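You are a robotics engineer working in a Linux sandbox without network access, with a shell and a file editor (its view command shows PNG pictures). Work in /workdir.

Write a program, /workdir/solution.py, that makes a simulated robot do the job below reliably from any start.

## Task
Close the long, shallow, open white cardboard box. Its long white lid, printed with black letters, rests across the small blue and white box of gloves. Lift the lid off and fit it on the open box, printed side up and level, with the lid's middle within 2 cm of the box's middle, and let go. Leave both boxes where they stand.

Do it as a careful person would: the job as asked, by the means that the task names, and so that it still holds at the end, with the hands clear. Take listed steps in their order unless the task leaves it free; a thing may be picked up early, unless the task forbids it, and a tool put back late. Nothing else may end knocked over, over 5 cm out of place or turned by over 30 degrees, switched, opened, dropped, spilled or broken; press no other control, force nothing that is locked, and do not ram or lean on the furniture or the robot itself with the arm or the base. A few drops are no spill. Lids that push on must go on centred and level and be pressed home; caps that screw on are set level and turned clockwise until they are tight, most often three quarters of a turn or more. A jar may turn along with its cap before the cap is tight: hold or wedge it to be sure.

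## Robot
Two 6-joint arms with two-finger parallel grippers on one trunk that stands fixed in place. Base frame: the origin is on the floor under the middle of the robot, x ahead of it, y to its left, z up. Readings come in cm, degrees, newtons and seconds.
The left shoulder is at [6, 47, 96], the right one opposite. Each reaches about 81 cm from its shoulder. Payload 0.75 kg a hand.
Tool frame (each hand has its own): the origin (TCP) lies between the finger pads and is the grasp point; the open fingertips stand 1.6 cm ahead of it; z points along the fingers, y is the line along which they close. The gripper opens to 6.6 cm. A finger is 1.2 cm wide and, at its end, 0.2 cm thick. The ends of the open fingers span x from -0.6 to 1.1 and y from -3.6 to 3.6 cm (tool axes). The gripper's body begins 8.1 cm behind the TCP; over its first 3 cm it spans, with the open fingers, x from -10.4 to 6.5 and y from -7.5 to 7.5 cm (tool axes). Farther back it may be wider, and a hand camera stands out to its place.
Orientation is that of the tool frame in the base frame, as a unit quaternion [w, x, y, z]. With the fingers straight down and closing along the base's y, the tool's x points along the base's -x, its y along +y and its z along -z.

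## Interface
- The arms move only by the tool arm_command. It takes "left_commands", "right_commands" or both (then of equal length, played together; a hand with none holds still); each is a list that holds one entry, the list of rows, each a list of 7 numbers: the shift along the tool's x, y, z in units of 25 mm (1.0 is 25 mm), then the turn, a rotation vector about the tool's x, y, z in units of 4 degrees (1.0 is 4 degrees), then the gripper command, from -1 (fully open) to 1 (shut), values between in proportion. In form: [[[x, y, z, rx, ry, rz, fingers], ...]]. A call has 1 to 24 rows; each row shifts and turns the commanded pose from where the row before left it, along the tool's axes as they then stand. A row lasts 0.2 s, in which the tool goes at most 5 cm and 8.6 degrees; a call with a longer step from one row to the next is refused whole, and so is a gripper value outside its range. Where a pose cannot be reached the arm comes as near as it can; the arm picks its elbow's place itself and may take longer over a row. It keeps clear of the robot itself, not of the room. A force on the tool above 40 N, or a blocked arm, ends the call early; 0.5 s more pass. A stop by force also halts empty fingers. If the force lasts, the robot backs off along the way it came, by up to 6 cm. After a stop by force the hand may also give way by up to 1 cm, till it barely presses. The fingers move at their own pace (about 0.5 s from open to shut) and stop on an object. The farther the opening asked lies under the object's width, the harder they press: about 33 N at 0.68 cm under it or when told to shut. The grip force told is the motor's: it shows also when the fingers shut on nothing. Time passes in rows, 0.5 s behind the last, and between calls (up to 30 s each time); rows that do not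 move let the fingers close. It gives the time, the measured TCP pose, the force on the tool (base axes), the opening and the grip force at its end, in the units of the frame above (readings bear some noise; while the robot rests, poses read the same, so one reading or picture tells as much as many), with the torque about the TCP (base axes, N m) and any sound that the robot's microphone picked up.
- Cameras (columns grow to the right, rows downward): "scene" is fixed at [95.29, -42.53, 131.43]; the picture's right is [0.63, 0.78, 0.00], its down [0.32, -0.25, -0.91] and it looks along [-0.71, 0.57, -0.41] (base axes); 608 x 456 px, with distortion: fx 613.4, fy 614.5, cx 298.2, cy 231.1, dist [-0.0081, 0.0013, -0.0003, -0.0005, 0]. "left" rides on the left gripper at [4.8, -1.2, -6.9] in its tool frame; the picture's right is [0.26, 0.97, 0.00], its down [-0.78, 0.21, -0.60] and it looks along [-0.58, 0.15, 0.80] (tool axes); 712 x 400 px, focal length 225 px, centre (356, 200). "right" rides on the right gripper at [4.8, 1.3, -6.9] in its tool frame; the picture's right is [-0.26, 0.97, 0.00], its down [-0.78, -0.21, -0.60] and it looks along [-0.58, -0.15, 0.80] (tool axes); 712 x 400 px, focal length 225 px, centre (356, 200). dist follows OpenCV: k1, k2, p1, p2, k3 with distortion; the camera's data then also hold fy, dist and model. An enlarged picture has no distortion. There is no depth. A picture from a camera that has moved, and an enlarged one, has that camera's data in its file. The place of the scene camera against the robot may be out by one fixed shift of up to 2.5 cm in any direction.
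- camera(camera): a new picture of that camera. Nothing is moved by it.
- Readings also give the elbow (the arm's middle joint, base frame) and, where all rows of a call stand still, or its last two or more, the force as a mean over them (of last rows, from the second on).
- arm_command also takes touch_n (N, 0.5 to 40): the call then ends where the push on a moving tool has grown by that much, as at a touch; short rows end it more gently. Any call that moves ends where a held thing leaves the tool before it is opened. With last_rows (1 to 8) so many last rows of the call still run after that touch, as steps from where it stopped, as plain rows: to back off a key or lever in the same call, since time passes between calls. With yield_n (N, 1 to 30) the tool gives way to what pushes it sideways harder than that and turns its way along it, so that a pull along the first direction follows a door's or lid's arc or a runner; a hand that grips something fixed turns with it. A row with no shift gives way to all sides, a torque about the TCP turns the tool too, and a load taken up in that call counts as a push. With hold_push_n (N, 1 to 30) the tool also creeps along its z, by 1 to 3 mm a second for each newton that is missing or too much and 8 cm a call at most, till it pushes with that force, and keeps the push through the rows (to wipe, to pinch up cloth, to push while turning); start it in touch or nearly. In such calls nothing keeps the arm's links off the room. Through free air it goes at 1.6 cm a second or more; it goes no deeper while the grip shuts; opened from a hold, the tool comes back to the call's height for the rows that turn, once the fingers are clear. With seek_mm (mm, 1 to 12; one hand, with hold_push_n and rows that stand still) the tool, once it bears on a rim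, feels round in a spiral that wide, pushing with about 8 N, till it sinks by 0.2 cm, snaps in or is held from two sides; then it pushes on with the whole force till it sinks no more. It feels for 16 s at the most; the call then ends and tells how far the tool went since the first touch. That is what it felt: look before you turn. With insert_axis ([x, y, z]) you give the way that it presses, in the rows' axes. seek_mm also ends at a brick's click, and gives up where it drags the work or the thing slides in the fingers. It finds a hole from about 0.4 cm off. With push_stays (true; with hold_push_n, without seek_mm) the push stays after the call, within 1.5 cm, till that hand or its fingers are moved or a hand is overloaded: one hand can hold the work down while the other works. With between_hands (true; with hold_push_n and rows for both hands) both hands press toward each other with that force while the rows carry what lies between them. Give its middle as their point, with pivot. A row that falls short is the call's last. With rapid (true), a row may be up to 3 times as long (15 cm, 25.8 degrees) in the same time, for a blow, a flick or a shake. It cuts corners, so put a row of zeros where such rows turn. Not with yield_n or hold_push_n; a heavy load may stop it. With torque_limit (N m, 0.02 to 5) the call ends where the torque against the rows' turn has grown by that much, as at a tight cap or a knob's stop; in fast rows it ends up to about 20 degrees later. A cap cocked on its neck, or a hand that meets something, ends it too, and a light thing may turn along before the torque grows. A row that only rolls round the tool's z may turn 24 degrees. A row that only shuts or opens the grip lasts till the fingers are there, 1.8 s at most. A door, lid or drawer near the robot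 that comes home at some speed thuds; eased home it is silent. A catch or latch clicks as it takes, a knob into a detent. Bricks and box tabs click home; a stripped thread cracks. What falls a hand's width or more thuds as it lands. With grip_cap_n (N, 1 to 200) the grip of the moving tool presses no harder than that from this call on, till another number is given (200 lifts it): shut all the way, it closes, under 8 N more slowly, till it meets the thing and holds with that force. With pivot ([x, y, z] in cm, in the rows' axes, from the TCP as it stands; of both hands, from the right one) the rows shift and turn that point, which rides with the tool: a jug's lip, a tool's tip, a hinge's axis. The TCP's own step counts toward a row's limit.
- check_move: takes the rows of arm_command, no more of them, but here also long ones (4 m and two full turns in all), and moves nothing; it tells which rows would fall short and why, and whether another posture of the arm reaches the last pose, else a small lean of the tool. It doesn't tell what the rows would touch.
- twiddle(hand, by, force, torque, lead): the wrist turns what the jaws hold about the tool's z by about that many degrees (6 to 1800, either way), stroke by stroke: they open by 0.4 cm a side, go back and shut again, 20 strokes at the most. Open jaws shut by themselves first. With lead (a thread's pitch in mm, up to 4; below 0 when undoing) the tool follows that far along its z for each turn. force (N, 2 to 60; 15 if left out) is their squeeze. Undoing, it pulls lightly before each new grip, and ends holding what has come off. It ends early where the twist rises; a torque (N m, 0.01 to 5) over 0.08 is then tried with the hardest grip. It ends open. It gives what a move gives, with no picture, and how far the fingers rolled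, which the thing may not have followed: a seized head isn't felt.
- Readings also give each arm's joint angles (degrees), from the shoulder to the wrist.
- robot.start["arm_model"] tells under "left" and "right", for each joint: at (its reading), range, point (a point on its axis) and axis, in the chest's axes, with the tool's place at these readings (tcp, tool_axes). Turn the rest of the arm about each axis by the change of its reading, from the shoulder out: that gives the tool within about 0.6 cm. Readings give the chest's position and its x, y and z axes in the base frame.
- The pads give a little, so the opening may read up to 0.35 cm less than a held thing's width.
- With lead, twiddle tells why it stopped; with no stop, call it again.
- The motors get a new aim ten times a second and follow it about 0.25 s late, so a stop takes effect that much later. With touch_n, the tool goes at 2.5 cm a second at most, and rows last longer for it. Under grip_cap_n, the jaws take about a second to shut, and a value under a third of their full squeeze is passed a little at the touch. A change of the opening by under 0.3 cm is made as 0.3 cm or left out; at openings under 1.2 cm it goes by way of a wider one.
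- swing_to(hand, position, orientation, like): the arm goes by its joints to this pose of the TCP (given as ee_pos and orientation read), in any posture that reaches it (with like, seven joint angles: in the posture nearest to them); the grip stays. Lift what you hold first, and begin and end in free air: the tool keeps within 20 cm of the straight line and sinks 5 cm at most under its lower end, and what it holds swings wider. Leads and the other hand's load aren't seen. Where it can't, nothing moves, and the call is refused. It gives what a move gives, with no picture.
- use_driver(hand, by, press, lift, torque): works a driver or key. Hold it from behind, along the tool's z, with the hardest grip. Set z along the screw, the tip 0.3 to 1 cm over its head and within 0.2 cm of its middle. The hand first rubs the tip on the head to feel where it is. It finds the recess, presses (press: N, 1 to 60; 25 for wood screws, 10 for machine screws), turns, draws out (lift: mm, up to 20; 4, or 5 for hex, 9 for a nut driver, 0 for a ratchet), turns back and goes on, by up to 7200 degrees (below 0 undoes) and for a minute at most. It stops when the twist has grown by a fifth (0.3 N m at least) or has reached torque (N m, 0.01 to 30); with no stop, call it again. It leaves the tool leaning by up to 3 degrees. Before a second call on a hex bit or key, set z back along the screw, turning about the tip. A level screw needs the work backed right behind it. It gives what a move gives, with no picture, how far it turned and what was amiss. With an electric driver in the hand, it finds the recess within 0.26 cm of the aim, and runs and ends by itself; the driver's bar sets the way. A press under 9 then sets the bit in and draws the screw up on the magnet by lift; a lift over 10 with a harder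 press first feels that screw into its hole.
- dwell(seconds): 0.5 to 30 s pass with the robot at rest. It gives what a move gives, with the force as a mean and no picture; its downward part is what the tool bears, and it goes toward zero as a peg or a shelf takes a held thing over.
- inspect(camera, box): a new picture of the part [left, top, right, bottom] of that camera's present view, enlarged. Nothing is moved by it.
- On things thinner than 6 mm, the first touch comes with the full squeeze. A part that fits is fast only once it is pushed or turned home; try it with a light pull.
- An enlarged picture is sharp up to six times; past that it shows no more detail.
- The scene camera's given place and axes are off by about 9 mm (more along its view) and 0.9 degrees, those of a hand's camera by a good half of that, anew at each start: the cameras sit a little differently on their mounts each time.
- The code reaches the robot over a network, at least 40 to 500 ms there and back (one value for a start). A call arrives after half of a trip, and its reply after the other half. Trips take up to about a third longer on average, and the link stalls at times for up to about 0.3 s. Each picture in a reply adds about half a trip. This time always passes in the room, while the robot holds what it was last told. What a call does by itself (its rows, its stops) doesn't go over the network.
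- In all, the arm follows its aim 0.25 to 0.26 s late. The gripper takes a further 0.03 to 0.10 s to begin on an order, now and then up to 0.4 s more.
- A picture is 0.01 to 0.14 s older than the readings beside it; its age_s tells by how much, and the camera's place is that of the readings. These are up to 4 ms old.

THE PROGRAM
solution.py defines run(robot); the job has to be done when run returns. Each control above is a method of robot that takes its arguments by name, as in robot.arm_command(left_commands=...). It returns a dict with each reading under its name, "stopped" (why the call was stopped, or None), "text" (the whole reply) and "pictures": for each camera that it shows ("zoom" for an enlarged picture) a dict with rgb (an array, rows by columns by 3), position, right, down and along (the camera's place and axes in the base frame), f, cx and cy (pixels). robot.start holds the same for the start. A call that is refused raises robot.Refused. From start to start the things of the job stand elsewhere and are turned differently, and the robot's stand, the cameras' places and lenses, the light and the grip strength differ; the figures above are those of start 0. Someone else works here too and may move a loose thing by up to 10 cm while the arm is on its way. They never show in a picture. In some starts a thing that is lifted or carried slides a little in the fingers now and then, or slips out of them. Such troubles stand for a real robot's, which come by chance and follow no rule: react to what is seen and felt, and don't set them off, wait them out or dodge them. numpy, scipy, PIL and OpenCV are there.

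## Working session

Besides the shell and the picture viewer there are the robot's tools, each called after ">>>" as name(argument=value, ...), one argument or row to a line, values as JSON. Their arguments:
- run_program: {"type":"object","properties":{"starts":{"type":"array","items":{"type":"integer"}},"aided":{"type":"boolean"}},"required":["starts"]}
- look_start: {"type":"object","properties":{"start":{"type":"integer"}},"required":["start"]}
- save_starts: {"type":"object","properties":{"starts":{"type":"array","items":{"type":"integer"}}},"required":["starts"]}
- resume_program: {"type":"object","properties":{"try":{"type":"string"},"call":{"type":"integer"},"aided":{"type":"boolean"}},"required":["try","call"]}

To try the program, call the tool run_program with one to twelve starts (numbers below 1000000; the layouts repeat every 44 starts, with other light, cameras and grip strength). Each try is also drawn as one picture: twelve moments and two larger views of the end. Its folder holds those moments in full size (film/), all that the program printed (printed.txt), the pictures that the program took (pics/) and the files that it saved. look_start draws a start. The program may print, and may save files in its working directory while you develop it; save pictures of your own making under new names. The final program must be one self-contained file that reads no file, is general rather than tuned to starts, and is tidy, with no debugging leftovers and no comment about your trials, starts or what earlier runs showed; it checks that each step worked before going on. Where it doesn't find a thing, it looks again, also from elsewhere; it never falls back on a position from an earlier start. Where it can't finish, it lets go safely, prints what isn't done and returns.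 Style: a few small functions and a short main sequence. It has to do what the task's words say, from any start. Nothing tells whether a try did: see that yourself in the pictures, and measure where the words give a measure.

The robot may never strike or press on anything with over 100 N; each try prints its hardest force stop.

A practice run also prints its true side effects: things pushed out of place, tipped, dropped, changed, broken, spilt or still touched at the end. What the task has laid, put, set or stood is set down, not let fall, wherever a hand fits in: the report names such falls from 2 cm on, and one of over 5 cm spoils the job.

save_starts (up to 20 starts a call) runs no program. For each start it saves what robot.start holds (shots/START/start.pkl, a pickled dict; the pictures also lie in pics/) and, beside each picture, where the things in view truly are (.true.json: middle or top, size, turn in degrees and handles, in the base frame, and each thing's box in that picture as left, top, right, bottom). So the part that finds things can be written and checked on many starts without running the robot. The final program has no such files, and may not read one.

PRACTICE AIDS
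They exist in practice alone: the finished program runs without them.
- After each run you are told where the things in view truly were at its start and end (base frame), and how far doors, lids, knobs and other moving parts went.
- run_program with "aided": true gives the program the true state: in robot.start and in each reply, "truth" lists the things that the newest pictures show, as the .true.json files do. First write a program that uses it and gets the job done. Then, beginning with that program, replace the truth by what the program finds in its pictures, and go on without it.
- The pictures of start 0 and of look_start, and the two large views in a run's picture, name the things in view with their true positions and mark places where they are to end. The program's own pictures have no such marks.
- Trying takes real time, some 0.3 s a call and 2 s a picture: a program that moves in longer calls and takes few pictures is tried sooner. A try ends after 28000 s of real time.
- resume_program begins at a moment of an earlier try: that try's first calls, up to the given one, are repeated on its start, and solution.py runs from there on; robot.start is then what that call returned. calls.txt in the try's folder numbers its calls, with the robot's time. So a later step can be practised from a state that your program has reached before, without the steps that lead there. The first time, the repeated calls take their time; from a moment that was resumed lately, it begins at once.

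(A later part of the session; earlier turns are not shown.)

View /workdir/runs/004_start0/film.png

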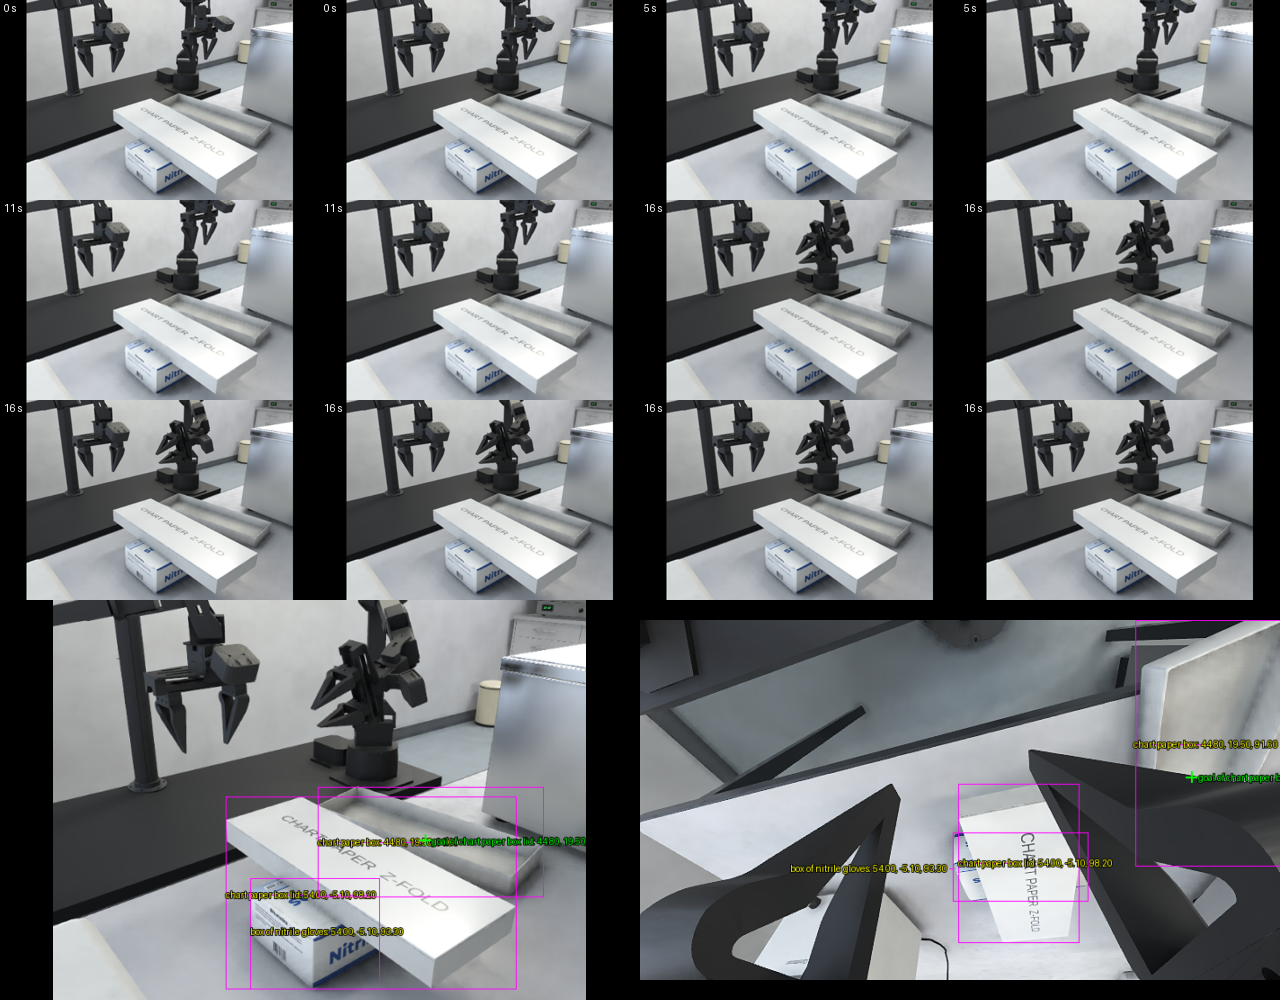

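View /workdir/runs/004_start0/pics/001_zoom.png

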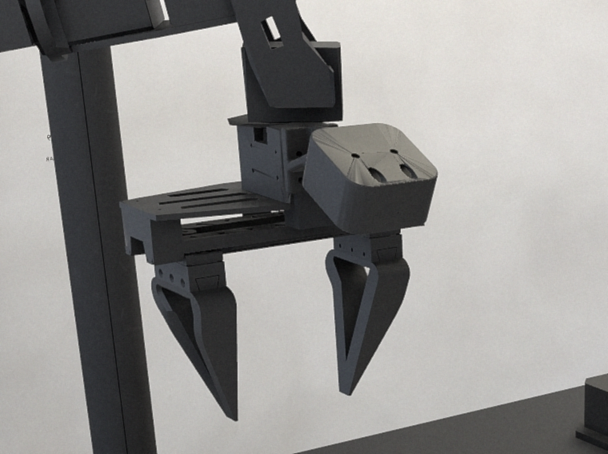

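View /workdir/runs/004_start0/pics/002_zoom.png

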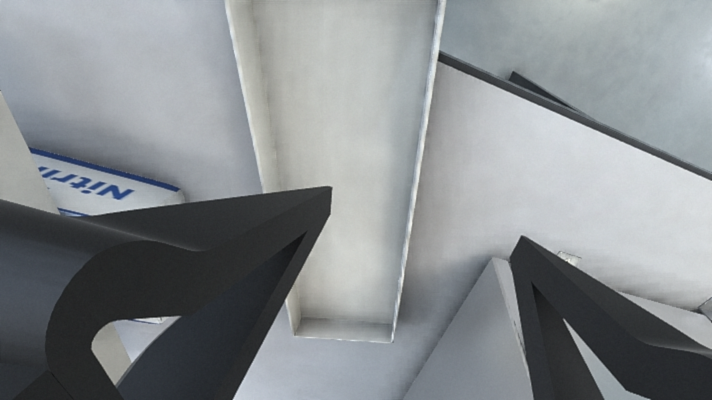

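```bash
cd /workdir; mkdir -p dev; cat > dev/layouts.py <<'E'
import json,numpy as np
def layout(s):
    T={}
    for c in ['scene','left','right']:
        for t in json.load(open(f'/workdir/shots/{s}/pics/000_{c}.true.json'))['things']: T[t['name']]=t
    lid=T['chart paper box lid']; box=T['chart paper box']
    bath=None
    if 'steel bath lid' in T: bath=np.array(T['steel bath lid']['centre'][:2])
    elif 'centrifuge lid' in T: bath=np.array(T['centrifuge lid']['centre'][:2])+(-16.4,104)
    elif 'centrifuge speed knob' in T: bath=np.array(T['centrifuge speed knob']['centre'][:2])+(-1.5,107)
    return np.array(lid['centre'][:2]),np.array(box['centre'][:2]),(box['yaw']+90)%180-90,bath
E
cat > dev/reach.py <<'E'
import numpy as np,sys
sys.path.insert(0,'/workdir/dev')
from layouts import layout
def rz(a): a=np.radians(a); return np.array([[np.cos(a),-np.sin(a)],[np.sin(a),np.cos(a)]])
def ik(side,p,yaw,t):
    S=np.array([6,47*side,96.]); y,t=np.radians([yaw,t])
    z=np.array([np.cos(y)*np.cos(t),np.sin(y)*np.cos(t),-np.sin(t)])
    W=p-20*z; d=W-S; D=np.linalg.norm(d); h=np.hypot(*d[:2])
    if D>60.4: return D,h,999
    el=np.arctan2(d[2],h); a=np.arccos((30.58**2+D*D-900)/(2*30.58*D))
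    u=np.array([d[0]/h,d[1]/h,0]); E=S+30.58*(np.cos(el+a)*u+np.sin(el+a)*np.array([0,0,1]))
    f=(W-E)/30
    return D,h,np.degrees(np.arccos(f@z))
G={'end':((-17.9,0),0),'endL':((-17.9,4.5),0),'endR':((-17.9,-4.5),0),'cL22':((-17.9,5.5),-22),'cL45':((-17.9,6.5),-45),'cL68':((-16.9,6.5),-68),'sideL':((-15,6.5),-90),'cR22':((-17.9,-5.5),22),'cR45':((-17.9,-6.5),45),'cR68':((-16.9,-6.5),68),'sideR':((-15,-6.5),90)}
for side in (1,-1):
  print('side',side,list(G))
  for s in range(32):
    lid,box,yaw,bath=layout(s)
    out=[]
    for n,(g,a) in G.items():
        A=ik(side,np.r_[lid+g,98.3],a,20); B=ik(side,np.r_[box+rz(yaw)@g,95.4],a+yaw,25)
        ok=lambda X: X[0]<59 and X[1]>17 and X[2]<104
        tag=('P' if ok(A) else '.')+('Q' if ok(B) else '.')
        if bath is not None:
            dirv=rz(a+yaw)@[1,0]; n_=rz(a+yaw)@[0,1]; p=box+rz(yaw)@g
            pts=[p-k*dirv+m*n_ for k,m in [(0,0),(8,3),(8,-3),(13,6),(13,-6),(20,3),(20,-3),(25,3),(25,-3)]]
            if any(q[0]>bath[0]-12 and q[1]>bath[1]-22 for q in pts): tag=tag[0]+'b'
        out.append(tag.center(5))
    print(f'{s:2d}',*out,lid,box,yaw,bath)
E
python3 dev/reach.py
```

```text
side 1 ['end', 'endL', 'endR', 'cL22', 'cL45', 'cL68', 'sideL', 'cR22', 'cR45', 'cR68', 'sideR']
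 0   PQ    PQ    PQ    PQ    P.    P.    PQ    .Q    ..    ..    ..  [54.  -5.1] [44.8 19.5] 10.0 [56.5 56. ]
 1   .Q    PQ    .Q    PQ    P.    P.    PQ    .Q    ..    ..    ..  [ 49. -12.] [45.3 19.5] 13.0 [51.5 51. ]
 2   PQ    PQ    .Q    PQ    PQ    PQ    Pb    .Q    .Q    ..    ..  [54. -9.] [65.2 16.2] -5.0 [56.6 71. ]
 3   .Q    PQ    .Q    PQ    PQ    PQ    PQ    ..    ..    ..    ..  [ 44.3 -13. ] [52.2 20. ] 28.0 [51.5 56. ]
 4   P.    P.    .Q    P.    P.    PQ    Pb    .Q    .Q    .Q    ..  [44.  -7.9] [39.  19.4] -22.0 [46.5 51. ]
 5   .Q    .Q    .Q    P.    P.    P.    PQ    .Q    ..    ..    ..  [ 41. -18.] [40.1 21.8] -1.0 [46.5 51. ]
 6   .Q    PQ    .Q    PQ    PQ    PQ    PQ    ..    ..    ..    ..  [ 49.  -13.7] [44.  12.2] 21.0 [51.5 46. ]
 7   PQ    PQ    PQ    P.    P.    PQ    Pb    .Q    .Q    ..    ..  [59.2 -3. ] [51.9 26.8] 6.0 [51.5 66. ]
 8   PQ    PQ    .Q    PQ    P.    P.    PQ    .Q    ..    ..    ..  [49.  -9.8] [44.2 17.5] 8.0 [51.5 56. ]
 9   .Q    PQ    .Q    PQ    Pb    Pb    Pb    .Q    .Q    .Q    .Q  [ 50.6 -13. ] [54.6 21.8] -31.0 [56.5 56. ]
10   .Q    .Q    .Q    PQ    PQ    Pb    Pb    .Q    .Q    .Q    ..  [ 49.  -16.3] [50.3 14.6] -26.0 [51.6 56. ]
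11   .Q    .Q    .Q    PQ    PQ    PQ    PQ    .Q    ..    ..    ..  [ 62.3 -13. ] [49.6 11.2] 1.0 None
12   PQ    P.    .Q    P.    P.    P.    PQ    .Q    .Q    ..    ..  [51.4 -8. ] [38.6 23.7] -6.0 [46.5 61. ]
13   PQ    PQ    .Q    P.    PQ    Pb    Pb    .Q    .Q    .Q    ..  [49.  -7.2] [50.  17.5] -21.0 [51.5 56. ]
14   P.    P.    .Q    P.    P.    P.    PQ    .Q    .Q    ..    ..  [39.1 -8. ] [41.3 24.8] -10.0 [51.5 61. ]
15   .Q    .Q    .Q    PQ    PQ    PQ    PQ    .Q    .Q    ..    ..  [ 42.1 -18. ] [53.6  6. ] -18.0 None
16   PQ    P.    PQ    P.    P.    PQ    Pb    .Q    .Q    ..    ..  [49.  -4.5] [46.9 22.5] -12.0 [51.5 56. ]
17   PQ    PQ    .Q    PQ    PQ    PQ    PQ    .Q    ..    ..    ..  [54.8 -8. ] [64.1 12.4] 6.0 None
18   ..    ..    ..    P.    P.    PQ    PQ    ..    ..    ..    ..  [ 49.  -20.8] [46.  15.5] 80.0 [51.5 56. ]
19   .Q    .Q    .Q    PQ    PQ    PQ    PQ    .Q    .Q    .Q    ..  [ 63.2 -18. ] [57.3 10.2] -22.0 None
20   PQ    PQ    PQ    PQ    PQ    Pb    Pb    .Q    .Q    ..    ..  [49.  -1.2] [56.5 22.1] -8.0 [51.5 56. ]
21   PQ    PQ    .Q    PQ    PQ    Pb    Pb    .Q    ..    ..    ..  [ 49.  -10.3] [60.9 16.4] 11.0 [51.5 51. ]
22   .Q    PQ    .Q    P.    PQ    Pb    Pb    .Q    .Q    .Q    ..  [ 56.9 -13. ] [47.2 14. ] -26.0 [51.5 56. ]
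23   PQ    PQ    .Q    PQ    PQ    PQ    Pb    .Q    .Q    ..    ..  [49.  -8.4] [53.6 18.7] -5.0 [51.5 56. ]
24   PQ    PQ    PQ    PQ    P.    P.    PQ    .Q    ..    ..    ..  [54.  -4.8] [49.9 24.4] 13.0 [56.5 56. ]
25   P.    P.    P.    P.    P.    PQ    PQ    .Q    .Q    .Q    ..  [44.   0.4] [35.8 31.3] -16.0 [46.5 61. ]
26   PQ    P.    .Q    P.    P.    PQ    Pb    .Q    .Q    ..    ..  [39.2 -8. ] [43.3 19.5] -15.0 [51.5 61. ]
27   PQ    PQ    PQ    PQ    P.    PQ    PQ    .Q    .Q    ..    ..  [54.  -1.8] [49.8 17.6] -2.0 None
28   .Q    .Q    .Q    Pb    Pb    Pb    .b    .Q    .Q    .Q    ..  [ 64.9 -18. ] [62.7 13.4] -28.0 [56.5 51. ]
29   PQ    PQ    .Q    PQ    PQ    PQ    Pb    .Q    ..    ..    ..  [54.  -9.7] [58.6 16.2] 2.0 [56.5 51. ]
30   .Q    PQ    .Q    P.    P.    P.    P.    .Q    ..    ..    ..  [ 34.3 -13. ] [39.5 24.3] 5.0 [46.5 56. ]
31   PQ    PQ    PQ    P.    PQ    Pb    Pb    PQ    .Q    ..    ..  [44.   6.5] [54.4 31.3] 2.0 [46.5 61. ]
side -1 ['end', 'endL', 'endR', 'cL22', 'cL45', 'cL68', 'sideL', 'cR22', 'cR45', 'cR68', 'sideR']
 0   P.    P.    PQ    P.    ..    ..    ..    PQ    PQ    PQ    PQ  [54.  -5.1] [44.8 19.5] 10.0 [56.5 56. ]
 1   P.    P.    PQ    P.    ..    ..    ..    PQ    PQ    PQ    PQ  [ 49. -12.] [45.3 19.5] 13.0 [51.5 51. ]
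 2   P.    P.    P.    P.    ..    ..    .b    P.    PQ    PQ    PQ  [54. -9.] [65.2 16.2] -5.0 [56.6 71. ]
 3   PQ    PQ    PQ    P.    ..    ..    ..    PQ    .Q    PQ    P.  [ 44.3 -13. ] [52.2 20. ] 28.0 [51.5 56. ]
 4   P.    P.    P.    P.    ..    ..    .b    P.    P.    PQ    PQ  [44.  -7.9] [39.  19.4] -22.0 [46.5 51. ]
 5   P.    P.    P.    P.    ..    ..    ..    .Q    .Q    .Q    PQ  [ 41. -18.] [40.1 21.8] -1.0 [46.5 51. ]
 6   PQ    PQ    PQ    PQ    ..    ..    ..    PQ    PQ    PQ    PQ  [ 49.  -13.7] [44.  12.2] 21.0 [51.5 46. ]
 7   P.    P.    P.    ..    ..    ..    .b    P.    PQ    PQ    PQ  [59.2 -3. ] [51.9 26.8] 6.0 [51.5 66. ]
 8   P.    P.    PQ    P.    ..    ..    ..    PQ    PQ    PQ    PQ  [49.  -9.8] [44.2 17.5] 8.0 [51.5 56. ]
 9   P.    P.    P.    P.    .b    .b    .b    P.    P.    P.    P.  [ 50.6 -13. ] [54.6 21.8] -31.0 [56.5 56. ]
10   P.    P.    P.    P.    ..    .b    .b    P.    .Q    PQ    PQ  [ 49.  -16.3] [50.3 14.6] -26.0 [51.6 56. ]
11   PQ    P.    PQ    P.    ..    ..    ..    PQ    PQ    PQ    PQ  [ 62.3 -13. ] [49.6 11.2] 1.0 None
12   P.    P.    P.    P.    ..    ..    ..    P.    PQ    PQ    PQ  [51.4 -8. ] [38.6 23.7] -6.0 [46.5 61. ]
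13   P.    P.    P.    P.    ..    .b    .b    P.    PQ    PQ    PQ  [49.  -7.2] [50.  17.5] -21.0 [51.5 56. ]
14   P.    P.    P.    ..    ..    ..    ..    P.    PQ    PQ    PQ  [39.1 -8. ] [41.3 24.8] -10.0 [51.5 61. ]
15   P.    P.    P.    P.    ..    ..    ..    .Q    .Q    .Q    PQ  [ 42.1 -18. ] [53.6  6. ] -18.0 None
16   P.    P.    P.    P.    ..    ..    .b    P.    PQ    PQ    PQ  [49.  -4.5] [46.9 22.5] -12.0 [51.5 56. ]
17   P.    P.    PQ    P.    ..    ..    ..    PQ    PQ    PQ    PQ  [54.8 -8. ] [64.1 12.4] 6.0 None
18   PQ    PQ    PQ    PQ    .Q    .Q    .Q    .Q    ..    P.    P.  [ 49.  -20.8] [46.  15.5] 80.0 [51.5 56. ]
19   P.    P.    P.    P.    P.    ..    ..    P.    PQ    PQ    PQ  [ 63.2 -18. ] [57.3 10.2] -22.0 None
20   P.    P.    P.    ..    ..    .b    .b    P.    PQ    PQ    PQ  [49.  -1.2] [56.5 22.1] -8.0 [51.5 56. ]
21   P.    P.    PQ    P.    ..    .b    .b    PQ    PQ    PQ    PQ  [ 49.  -10.3] [60.9 16.4] 11.0 [51.5 51. ]
22   P.    P.    P.    P.    ..    .b    .b    P.    PQ    PQ    PQ  [ 56.9 -13. ] [47.2 14. ] -26.0 [51.5 56. ]
23   P.    P.    P.    P.    ..    ..    .b    PQ    PQ    PQ    PQ  [49.  -8.4] [53.6 18.7] -5.0 [51.5 56. ]
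24   P.    P.    P.    P.    ..    ..    ..    PQ    PQ    PQ    PQ  [54.  -4.8] [49.9 24.4] 13.0 [56.5 56. ]
25   P.    P.    P.    ..    ..    ..    ..    P.    P.    P.    P.  [44.   0.4] [35.8 31.3] -16.0 [46.5 61. ]
26   P.    P.    P.    ..    ..    ..    .b    P.    PQ    PQ    PQ  [39.2 -8. ] [43.3 19.5] -15.0 [51.5 61. ]
27   P.    P.    P.    ..    ..    ..    ..    PQ    PQ    PQ    PQ  [54.  -1.8] [49.8 17.6] -2.0 None
28   P.    P.    P.    Pb    Pb    .b    .b    P.    P.    PQ    PQ  [ 64.9 -18. ] [62.7 13.4] -28.0 [56.5 51. ]
29   P.    P.    P.    P.    ..    ..    .b    PQ    PQ    PQ    PQ  [54.  -9.7] [58.6 16.2] 2.0 [56.5 51. ]
30   P.    P.    P.    ..    ..    ..    ..    PQ    .Q    .Q    .Q  [ 34.3 -13. ] [39.5 24.3] 5.0 [46.5 56. ]
31   P.    P.    P.    ..    ..    .b    .b    P.    P.    P.    P.  [44.   6.5] [54.4 31.3] 2.0 [46.5 61. ]
```

```bash
cd /workdir; cat > dev/base.py <<'E'
import numpy as np, time, cv2, pickle
from scipy.spatial.transform import Rotation as Rot
np.set_printoptions(precision=2,suppress=True,linewidth=200)
def turn(axes,deg): return Rot.from_euler(axes,deg,degrees=True).as_matrix()
def frame(p,R=np.eye(3)):
    T=np.eye(4); T[:3,:3]=R; T[:3,3]=p; return T
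def shift(x,y,z): return frame([x,y,z])
inv=np.linalg.inv
class Arm:
    def __init__(s,robot,name):
        s.robot,s.name,s.grip=robot,name,-1; s.r=robot.start
    @property
    def pose(s):
        q=s.r[s.name+'_orientation']; return frame(s.r[s.name+'_ee_pos'],Rot.from_quat([*q[1:],q[0]]).as_matrix())
    def move(s,T,speed=2.0,grip=None,**kw):
        if grip is not None: s.grip=grip
        A=s.pose; rv=Rot.from_matrix(A[:3,:3].T@T[:3,:3]).as_rotvec(); d=A[:3,:3].T@(T[:3,3]-A[:3,3])
        n=int(np.ceil(max(np.linalg.norm(d)/speed,np.degrees(np.linalg.norm(rv))/(2.5*speed),1)))
        rows=[[*(Rot.from_rotvec(-rv*i/n).apply(d)/n/2.5),*(np.degrees(rv)/n/4),s.grip] for i in range(n)]
        for i in range(0,n,24):
            s.r=s.robot.arm_command(**{s.name+'_commands':[[[float(v) for v in r] for r in rows[i:i+24]]]},**kw)
            if s.r['stopped']: print('STOP',s.r['stopped']); break
    def jaws(s,g,**kw):
        s.grip=g; s.r=s.robot.arm_command(**{s.name+'_commands':[[[0,0,0,0,0,0,g]]*3]},**kw)
    def swing(s,T,**kw):
        q=Rot.from_matrix(T[:3,:3]).as_quat()
        s.r=s.robot.swing_to(hand=s.name,position=T[:3,3].tolist(),orientation=[q[3],*q[:3]],**kw)
        if s.r['stopped']: print('STOP',s.r['stopped'])
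    def show(s,tag):
        T=s.pose; z=T[:3,2]
        print(tag,s.r['time_s'],T[:3,3],'yaw %.1f tilt %.1f'%(np.degrees(np.arctan2(z[1],z[0])),np.degrees(np.arcsin(-z[2]))),'F',s.r[s.name+'_contact_force'],'w',s.r[s.name+'_width'],s.r[s.name+'_finger_force'],s.r[s.name+'_joint angles'],tr(s.r))
def truth(r,n): return next((t for t in r.get('truth',[]) if t['name']==n),None)
def tr(r):
    out=''
    for n in ('chart paper box lid','chart paper box'):
        t=truth(r,n)
        if t: out+=f" |{t['centre']} y{t['yaw']} t{t['tilt']} {t['foot_top_z']}"
    return out
def side_hand(yaw,tilt,camera_left):
    R=np.array([[0,0,1.],[1,0,0],[0,1,0]]) if camera_left else np.array([[0,0,1.],[-1,0,0],[0,-1,0]])
    return turn('ZY',[yaw,tilt])@R
def look_at(p,target,up):
    z=np.array(target,float)-p; z/=np.linalg.norm(z); x=np.array(up,float); x-=z*(x@z); x/=np.linalg.norm(x)
    return frame(p,np.c_[x,np.cross(z,x),z])
E
cat > dev/e1.py <<'E'
def run(robot):
    L=Arm(robot,'left'); Rr=Arm(robot,'right')
    Rr.jaws(1)
    Rr.swing(look_at(np.array([32,-28,112.]),[42,0,100],[0,0,-1])); Rr.show('obs')
    r=robot.camera(camera='right')
    for t in (20,30,40,50):
        lid=truth(robot.camera(camera='scene'),'chart paper box lid')
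        Tl=frame(lid['centre'],turn('z',lid['yaw']))
        G=Tl@frame([-17.9,3,0],side_hand(0,t,True))
        # lower pad crosses the wall's foot 1.5 cm behind the tip
        foot=(Tl@[-17.9,3,-1.65,1])[:3]; s,c=np.sin(np.radians(t)),np.cos(np.radians(t))
        w=(3.3+1.5*s)/c
        G[:3,3]=foot+G[:3,1]*w/2+G[:3,2]*(1.5-1.6)
        print('t',t,'w',w)
        if t==20: L.swing(shift(0,0,8)@G@shift(0,0,-5))
        L.move(G@shift(0,0,-6)); L.move(G@shift(0,0,-6)); L.show('pre')
        robot.camera(camera='left')
        L.move(G,1); L.move(G,1); L.show('at')
        robot.camera(camera='left')
        L.jaws(1); L.show('shut')
        L.move(shift(0,0,5)@L.pose,1); L.show('lift')
        robot.camera(camera='left');robot.camera(camera='right')
        L.r=robot.dwell(seconds=10); L.show('dwell')
        L.move(G,1); L.show('down')
        L.jaws(-1); L.move(G@shift(0,0,-6),1); L.show('out')
E
cat dev/base.py dev/e1.py > solution.py
```

```text
(no output)
```

>>> run_program(
  starts=[0],
  aided=true,
)

```text
start 0: the program ran to its end; ended at 101 s after 64 calls; force stops 0; side effects: shelf cover lid is still touched; shelf cover lid does not stay where it was left; picture: runs/005_start0/film.png
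truly, at the start (base frame, cm): chart paper box lid middle [54.0, -5.1, 98.2], turned 0.0 degrees; chart paper box middle [44.8, 19.5, 91.6], turned -170.0 degrees; box of nitrile gloves middle [54.0, -5.1, 93.3], turned -90.0 degrees; steel bath lid middle [56.5, 56.0, 120.7], turned -90.0 degrees
truly, at the end (base frame, cm): chart paper box lid middle [53.4, 0.2, 98.8], turned 19.0 degrees; chart paper box middle [44.8, 19.5, 91.6], turned -170.0 degrees; box of nitrile gloves middle [54.0, -5.1, 93.3], turned -90.0 degrees; centrifuge speed knob middle [58.0, -51.0, 93.2], turned to 0.0 degrees (shut 0.0, open 270.0)
truly, parts that move: centrifuge speed knob turns from 0 (shut) to 270 (open) degrees: 0 at the start, 0 to 0 on the way, 0 at the end
[70.3, 35.2, 0.0, 58.6, -49.2, 74.0, -10.6]  |[56.1, -4.1, 99.2] y0.0 t10 [94.2, 104.2] |[44.8, 19.5, 91.6] y-170.0 t0 [90.0, 93.2]
dwell 72.5 [ 38.83  -1.59 102.6 ] yaw 1.5 tilt 40.1 F [3.1, -10.2, 0.9] w 3.65 32.8 [70.3, 35.1, 0.0, 58.2, -49.1, 74.1, -10.6]  |[56.2, -4.0, 99.3] y0.0 t11 [94.0, 104.7] |[44.8, 19.5, 91.6] y-170.0 t0 [90.0, 93.2]
STOP stopped in row 4 (left hand): the held thing left the tool; the commanded pose is now the measured one
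down 74.4 [38.53 -1.59 99.54] yaw 0.7 tilt 40.0 F [-2.1, 6.9, -2.6] w 0.0 25.4 [70.6, 35.1, 0.0, 64.0, -50.6, 69.9, -4.2]  |[57.4, -2.8, 99.0] y6.0 t5 [95.9, 102.1] |[44.8, 19.5, 91.6] y-170.0 t0 [90.0, 93.2]
out 77.7 [ 34.04  -1.77 101.25] yaw 2.0 tilt 39.9 F [3.5, -11.9, -4.1] w 6.59 0.1 [75.5, 32.7, 0.0, 64.9, -50.6, 75.7, -3.7]  |[57.6, -2.8, 98.2] y6.0 t0 [96.6, 99.9] |[44.8, 19.5, 91.6] y-170.0 t0 [90.0, 93.2]
t 50 w 6.9215190175306756
pre 79.7 [ 38.15  -1.8  103.5 ] yaw 6.0 tilt 50.4 F [-9.8, 23.3, -4.8] w 6.59 0.1 [68.8, 40.7, 0.0, 41.5, -38.1, 86.5, -16.7]  |[57.6, -2.8, 98.2] y6.0 t0 [96.6, 99.9] |[44.8, 19.5, 91.6] y-170.0 t0 [90.0, 93.2]
at 82.5 [42.25 -1.33 98.37] yaw 7.0 tilt 50.0 F [5.1, -11.6, 6.1] w 6.59 0.0 [64.8, 44.1, 0.0, 45.5, -38.5, 78.8, -14.9]  |[58.7, -2.8, 98.2] y6.0 t0 [96.6, 99.9] |[44.8, 19.5, 91.6] y-170.0 t0 [90.0, 93.2]
shut 83.9 [42.37 -1.36 98.39] yaw 6.9 tilt 49.2 F [7.7, -20.2, 10.9] w 5.22 33.1 [64.9, 44.1, 0.0, 45.7, -39.3, 78.4, -15.2]  |[58.9, -2.8, 98.2] y6.0 t0 [96.5, 99.9] |[44.8, 19.5, 91.6] y-170.0 t0 [90.0, 93.2]
lift 85.6 [ 42.51  -1.03 103.43] yaw 6.6 tilt 49.4 F [-11.6, 29.3, -9.9] w 4.05 29.2 [64.5, 45.0, 0.0, 34.3, -38.1, 86.4, -22.2]  |[59.2, -2.6, 99.0] y5.0 t15 [92.4, 105.6] |[44.8, 19.5, 91.6] y-170.0 t0 [90.0, 93.2]
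dwell 96.3 [ 42.48  -1.09 103.48] yaw 6.6 tilt 49.5 F [-4.6, 12.2, -0.9] w 4.03 28.9 [64.5, 45.1, 0.0, 33.9, -38.0, 86.5, -22.2]  |[59.2, -2.6, 99.1] y5.0 t16 [92.4, 105.7] |[44.8, 19.5, 91.6] y-170.0 t0 [90.0, 93.2]
STOP stopped in row 5 (left hand): the held thing left the tool; the commanded pose is now the measured one
down 97.9 [41.87 -1.63 98.35] yaw 7.5 tilt 50.7 F [-4.5, 8.7, -5.9] w 0.0 25.3 [65.1, 45.1, 0.0, 43.3, -37.8, 80.4, -16.9]  |[57.8, -0.5, 103.0] y16.0 t25 [93.5, 112.5] |[44.8, 19.5, 91.6] y-170.0 t0 [90.0, 93.2]
out 101.4 [ 38.46  -1.91 101.84] yaw 8.1 tilt 50.1 F [-0.7, 4.0, -9.4] w 6.59 0.0 [68.7, 42.4, 0.0, 41.7, -38.7, 86.2, -16.7]  |[53.4, 0.2, 98.8] y19.0 t5 [95.4, 102.1] |[44.8, 19.5, 91.6] y-170.0 t0 [90.0, 93.2]
```

```bash
cd /workdir; cat runs/005_start0/printed.txt | sed 's/|\[44.8.*//' ; ls runs/005_start0/pics | grep png
```

```text
obs 4.2 [ 32.15 -27.9  111.2 ] yaw 71.5 tilt 23.0 F [11.3, 1.0, 2.4] w 0.0 25.5 [4.7, -28.3, 0.0, 130.3, 70.0, 64.2, -91.0]  |[54.0, -5.1, 98.2] y0.0 t0 [96.6, 99.9] 
t 20 w 4.057742000569813
pre 8.6 [ 31.04  -2.35 100.57] yaw -0.3 tilt 19.7 F [2.1, -3.8, 4.6] w 6.59 0.0 [82.8, 33.5, 0.0, 76.9, -73.6, 76.5, 17.3]  |[54.0, -5.1, 98.2] y0.0 t0 [96.6, 99.9] 
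at 11.6 [36.67 -2.12 98.37] yaw -0.2 tilt 20.2 F [-5.4, 18.9, 0.2] w 6.59 0.1 [76.4, 36.7, 0.0, 75.4, -75.5, 70.4, 16.6]  |[54.0, -5.1, 98.2] y0.0 t0 [96.6, 99.9] 
shut 13.0 [36.69 -2.16 98.47] yaw -0.2 tilt 19.9 F [-4.1, 13.3, 1.2] w 3.47 32.5 [76.3, 36.7, 0.0, 75.2, -75.7, 70.3, 16.8]  |[54.2, -5.1, 98.5] y0.0 t2 [96.3, 100.7] 
lift 14.5 [ 36.78  -2.41 101.08] yaw 0.2 tilt 20.4 F [0.7, 2.8, -8.5] w 3.42 30.4 [76.3, 35.6, 0.0, 71.6, -73.6, 71.9, 9.7]  |[54.3, -5.0, 100.6] y1.0 t3 [97.8, 103.4] 
dwell 25.2 [ 36.79  -2.43 101.61] yaw 0.2 tilt 20.3 F [2.5, -5.8, -5.3] w 3.41 30.9 [76.3, 35.3, 0.0, 71.3, -73.5, 72.1, 9.7]  |[54.3, -4.7, 101.0] y2.0 t4 [98.2, 103.9] 
down 26.6 [ 36.71  -2.04 100.22] yaw 0.0 tilt 20.0 F [1.2, -9.7, 3.1] w 3.41 30.6 [76.3, 35.3, 0.0, 74.2, -74.7, 71.1, 16.0]  |[54.2, -4.3, 99.6] y2.0 t5 [96.5, 102.8] 
out 29.7 [31.3  -2.35 99.2 ] yaw 0.0 tilt 19.7 F [4.2, -22.2, -3.4] w 6.59 0.0 [82.5, 34.8, 0.0, 77.4, -74.1, 76.1, 17.4]  |[54.0, -4.4, 98.2] y2.0 t0 [96.6, 99.9] 
t 30 w 4.676537180435968
pre 31.7 [ 31.84  -2.16 101.65] yaw 2.3 tilt 30.3 F [-0.7, -5.6, -7.2] w 6.59 0.0 [80.2, 32.8, 0.0, 69.3, -61.2, 77.6, 6.6]  |[54.0, -4.4, 98.2] y2.0 t0 [96.6, 99.9] 
at 34.7 [37.12 -2.14 98.95] yaw 1.3 tilt 29.9 F [-2.4, 7.1, 2.6] w 6.59 0.1 [74.4, 36.0, 0.0, 69.1, -63.1, 70.3, 7.5]  |[54.3, -4.4, 98.2] y1.0 t0 [96.6, 99.9] 
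shut 36.1 [37.23 -2.16 98.92] yaw 1.4 tilt 29.4 F [-7.0, 21.3, 0.2] w 3.7 32.4 [74.4, 36.3, 0.0, 69.0, -63.6, 70.4, 7.1]  |[54.7, -4.4, 98.5] y1.0 t2 [96.1, 101.0] 
lift 38.1 [ 37.31  -2.33 101.71] yaw 2.6 tilt 30.2 F [2.3, -11.3, -4.1] w 3.46 31.8 [74.3, 36.0, 0.0, 63.6, -61.2, 74.0, -0.1]  |[54.8, -4.2, 99.3] y2.0 t9 [94.7, 104.0] 
dwell 48.9 [ 37.36  -2.31 102.05] yaw 2.3 tilt 30.1 F [4.2, -17.5, -0.2] w 3.44 30.6 [74.3, 35.7, 0.0, 63.5, -61.1, 73.8, 0.0]  |[54.8, -4.2, 99.4] y2.0 t10 [94.5, 104.4] 
down 50.2 [ 37.15  -2.11 100.21] yaw 1.6 tilt 29.0 F [2.2, -15.5, 5.7] w 3.46 30.8 [74.6, 35.6, 0.0, 68.0, -63.6, 71.6, 6.2]  |[54.9, -4.1, 99.1] y2.0 t6 [95.5, 102.6] 
out 53.3 [ 32.1   -2.22 100.41] yaw 2.4 tilt 30.2 F [5.2, -22.1, -0.7] w 6.56 0.0 [79.9, 33.8, 0.0, 70.0, -61.7, 76.7, 7.1]  |[54.7, -4.2, 98.2] y1.0 t0 [96.6, 99.9] 
t 40 w 5.566493501562439
pre 55.1 [ 33.85  -1.54 102.73] yaw 0.8 tilt 40.5 F [-1.8, 3.0, -8.4] w 6.56 0.0 [75.4, 31.0, 0.0, 64.6, -49.6, 76.0, -4.7]  |[54.7, -4.2, 98.2] y1.0 t0 [96.6, 99.9] 
at 58.4 [38.62 -1.62 99.15] yaw 0.5 tilt 39.6 F [1.5, -5.9, 6.4] w 6.56 0.0 [70.5, 35.2, 0.0, 64.7, -51.2, 69.2, -3.6]  |[55.4, -4.2, 98.2] y0.0 t0 [96.6, 99.9] 
shut 59.8 [38.68 -1.58 99.12] yaw 0.7 tilt 39.5 F [-0.9, -1.2, 4.9] w 4.08 32.7 [70.5, 35.3, 0.0, 64.7, -51.4, 69.2, -4.1]  |[55.9, -4.2, 98.4] y0.0 t2 [96.0, 100.8] 
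lift 61.8 [ 38.81  -1.57 102.19] yaw 1.9 tilt 40.2 F [-2.7, 9.0, -7.5] w 3.7 27.7 [70.3, 35.2, 0.0, 58.6, -49.2, 74.0, -10.6]  |[56.1, -4.1, 99.2] y0.0 t10 [94.2, 104.2] 
dwell 72.5 [ 38.83  -1.59 102.6 ] yaw 1.5 tilt 40.1 F [3.1, -10.2, 0.9] w 3.65 32.8 [70.3, 35.1, 0.0, 58.2, -49.1, 74.1, -10.6]  |[56.2, -4.0, 99.3] y0.0 t11 [94.0, 104.7] 
STOP stopped in row 4 (left hand): the held thing left the tool; the commanded pose is now the measured one
down 74.4 [38.53 -1.59 99.54] yaw 0.7 tilt 40.0 F [-2.1, 6.9, -2.6] w 0.0 25.4 [70.6, 35.1, 0.0, 64.0, -50.6, 69.9, -4.2]  |[57.4, -2.8, 99.0] y6.0 t5 [95.9, 102.1] 
out 77.7 [ 34.04  -1.77 101.25] yaw 2.0 tilt 39.9 F [3.5, -11.9, -4.1] w 6.59 0.1 [75.5, 32.7, 0.0, 64.9, -50.6, 75.7, -3.7]  |[57.6, -2.8, 98.2] y6.0 t0 [96.6, 99.9] 
t 50 w 6.9215190175306756
pre 79.7 [ 38.15  -1.8  103.5 ] yaw 6.0 tilt 50.4 F [-9.8, 23.3, -4.8] w 6.59 0.1 [68.8, 40.7, 0.0, 41.5, -38.1, 86.5, -16.7]  |[57.6, -2.8, 98.2] y6.0 t0 [96.6, 99.9] 
at 82.5 [42.25 -1.33 98.37] yaw 7.0 tilt 50.0 F [5.1, -11.6, 6.1] w 6.59 0.0 [64.8, 44.1, 0.0, 45.5, -38.5, 78.8, -14.9]  |[58.7, -2.8, 98.2] y6.0 t0 [96.6, 99.9] 
shut 83.9 [42.37 -1.36 98.39] yaw 6.9 tilt 49.2 F [7.7, -20.2, 10.9] w 5.22 33.1 [64.9, 44.1, 0.0, 45.7, -39.3, 78.4, -15.2]  |[58.9, -2.8, 98.2] y6.0 t0 [96.5, 99.9] 
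lift 85.6 [ 42.51  -1.03 103.43] yaw 6.6 tilt 49.4 F [-11.6, 29.3, -9.9] w 4.05 29.2 [64.5, 45.0, 0.0, 34.3, -38.1, 86.4, -22.2]  |[59.2, -2.6, 99.0] y5.0 t15 [92.4, 105.6] 
dwell 96.3 [ 42.48  -1.09 103.48] yaw 6.6 tilt 49.5 F [-4.6, 12.2, -0.9] w 4.03 28.9 [64.5, 45.1, 0.0, 33.9, -38.0, 86.5, -22.2]  |[59.2, -2.6, 99.1] y5.0 t16 [92.4, 105.7] 
STOP stopped in row 5 (left hand): the held thing left the tool; the commanded pose is now the measured one
down 97.9 [41.87 -1.63 98.35] yaw 7.5 tilt 50.7 F [-4.5, 8.7, -5.9] w 0.0 25.3 [65.1, 45.1, 0.0, 43.3, -37.8, 80.4, -16.9]  |[57.8, -0.5, 103.0] y16.0 t25 [93.5, 112.5] 
out 101.4 [ 38.46  -1.91 101.84] yaw 8.1 tilt 50.1 F [-0.7, 4.0, -9.4] w 6.59 0.0 [68.7, 42.4, 0.0, 41.7, -38.7, 86.2, -16.7]  |[53.4, 0.2, 98.8] y19.0 t5 [95.4, 102.1] 
000_left.png
000_right.png
000_scene.png
003_right.png
004_scene.png
008_left.png
012_left.png
015_left.png
016_right.png
022_scene.png
025_left.png
028_left.png
032_left.png
033_right.png
039_scene.png
042_left.png
045_left.png
049_left.png
050_right.png
057_scene.png
060_left.png
063_left.png
067_left.png
068_right.png
```

View /workdir/runs/005_start0/film.png

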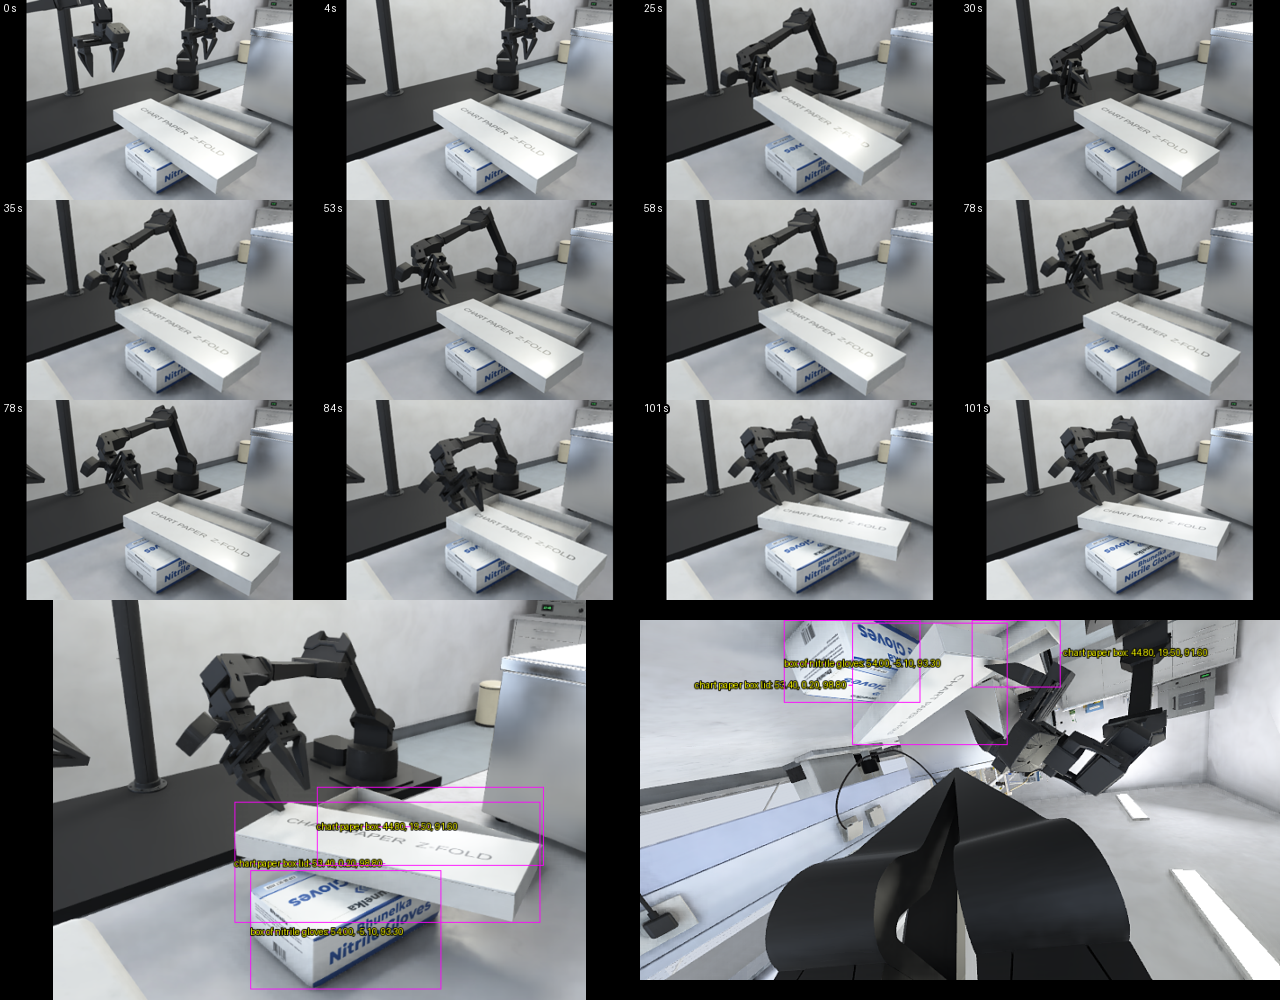

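```bash
cd /workdir; cat > dev/sheet.py <<'E'
import sys,cv2,numpy as np
out,cols=sys.argv[1],int(sys.argv[2]); ims=[]
for f in sys.argv[3:]:
    im=cv2.imread(f); 
    if ims: im=cv2.resize(im,ims[0].shape[1::-1])
    cv2.putText(im,'/'.join(f.split('/')[-3:]).replace('/pics',''),(5,15),0,0.5,(0,0,255),1); ims.append(im)
while len(ims)%cols: ims.append(np.zeros_like(ims[0]))
cv2.imwrite(out,np.vstack([np.hstack(ims[i:i+cols]) for i in range(0,len(ims),cols)]))
E
P=runs/005_start0/pics; python3 dev/sheet.py pics/a.png 2 $P/008_left.png $P/012_left.png $P/015_left.png $P/016_right.png
```

```text
(no output)
```

View /workdir/pics/a.png

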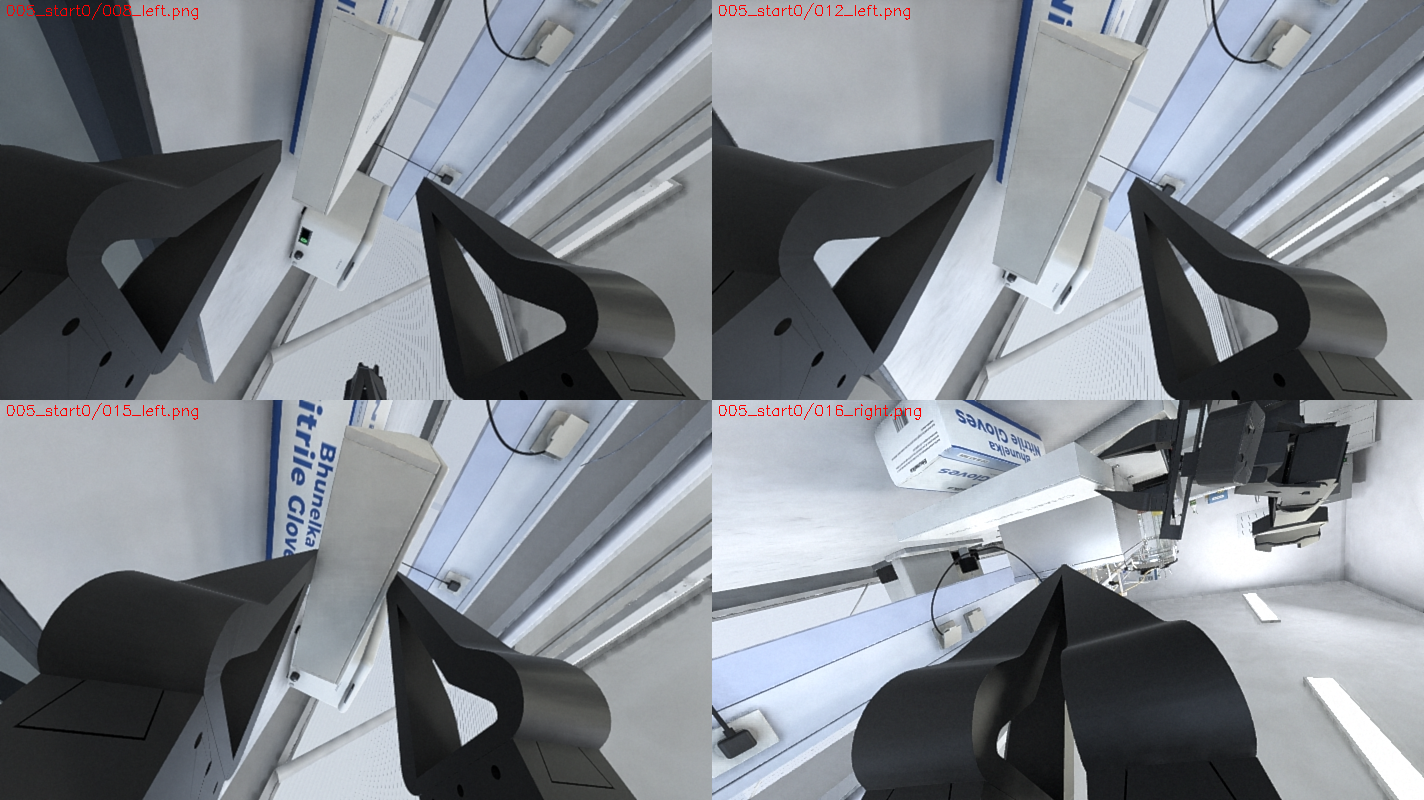

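```bash
cd /workdir; cat >> dev/base.py <<'E'
def cam_frame(p): return frame(p['position'],Rot.from_matrix(np.c_[p['right'],p['down'],p['along']]).as_matrix())
def view_pose(arm,eye,target):
    st=arm.robot.start; q=st[arm.name+'_orientation']
    mount=inv(frame(st[arm.name+'_ee_pos'],Rot.from_quat([*q[1:],q[0]]).as_matrix()))@cam_frame(st['pictures'][arm.name])
    z=np.subtract(target,eye).astype(float); z/=np.linalg.norm(z); x=np.cross(z,[0,0,1]); x/=np.linalg.norm(x)
    return frame(eye,np.c_[x,np.cross(z,x),z]@turn('x',-24))@inv(mount)
def snap(robot,cam,tag,box=None):
    r=robot.inspect(camera=cam,box=box) if box else robot.camera(camera=cam)
    p=r['pictures']['zoom' if box else cam]
    pickle.dump(dict(pic=p,truth=r.get('truth'),cam=cam),open(f'{tag}.pkl','wb')); return p
E
cat > dev/e2.py <<'E'
def run(robot):
    L=Arm(robot,'left'); R=Arm(robot,'right')
    for a in (L,R):
        T=shift(0,0,10)@a.pose; T[0,3]=min(T[0,3],27); a.move(T,4,grip=1)
    R.swing(view_pose(R,[36,-30,133],[48,2,93])); R.show('R1'); snap(robot,'right','r1')
    L.swing(view_pose(L,[24,34,133],[48,6,93])); L.show('L1'); snap(robot,'left','l1')
    R.swing(view_pose(R,[22,-12,136],[50,0,93])); R.show('R2'); snap(robot,'right','r2')
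    R.swing(view_pose(R,[42,-14,130],[50,19,93])); R.show('R3'); snap(robot,'right','r3')
    R.swing(view_pose(R,[36,-30,133],[48,2,93]))
    L.swing(view_pose(L,[28,30,130],[50,18,93])); L.show('L2'); snap(robot,'left','l2')
E
cat dev/base.py dev/e2.py > solution.py
```

```text
(no output)
```

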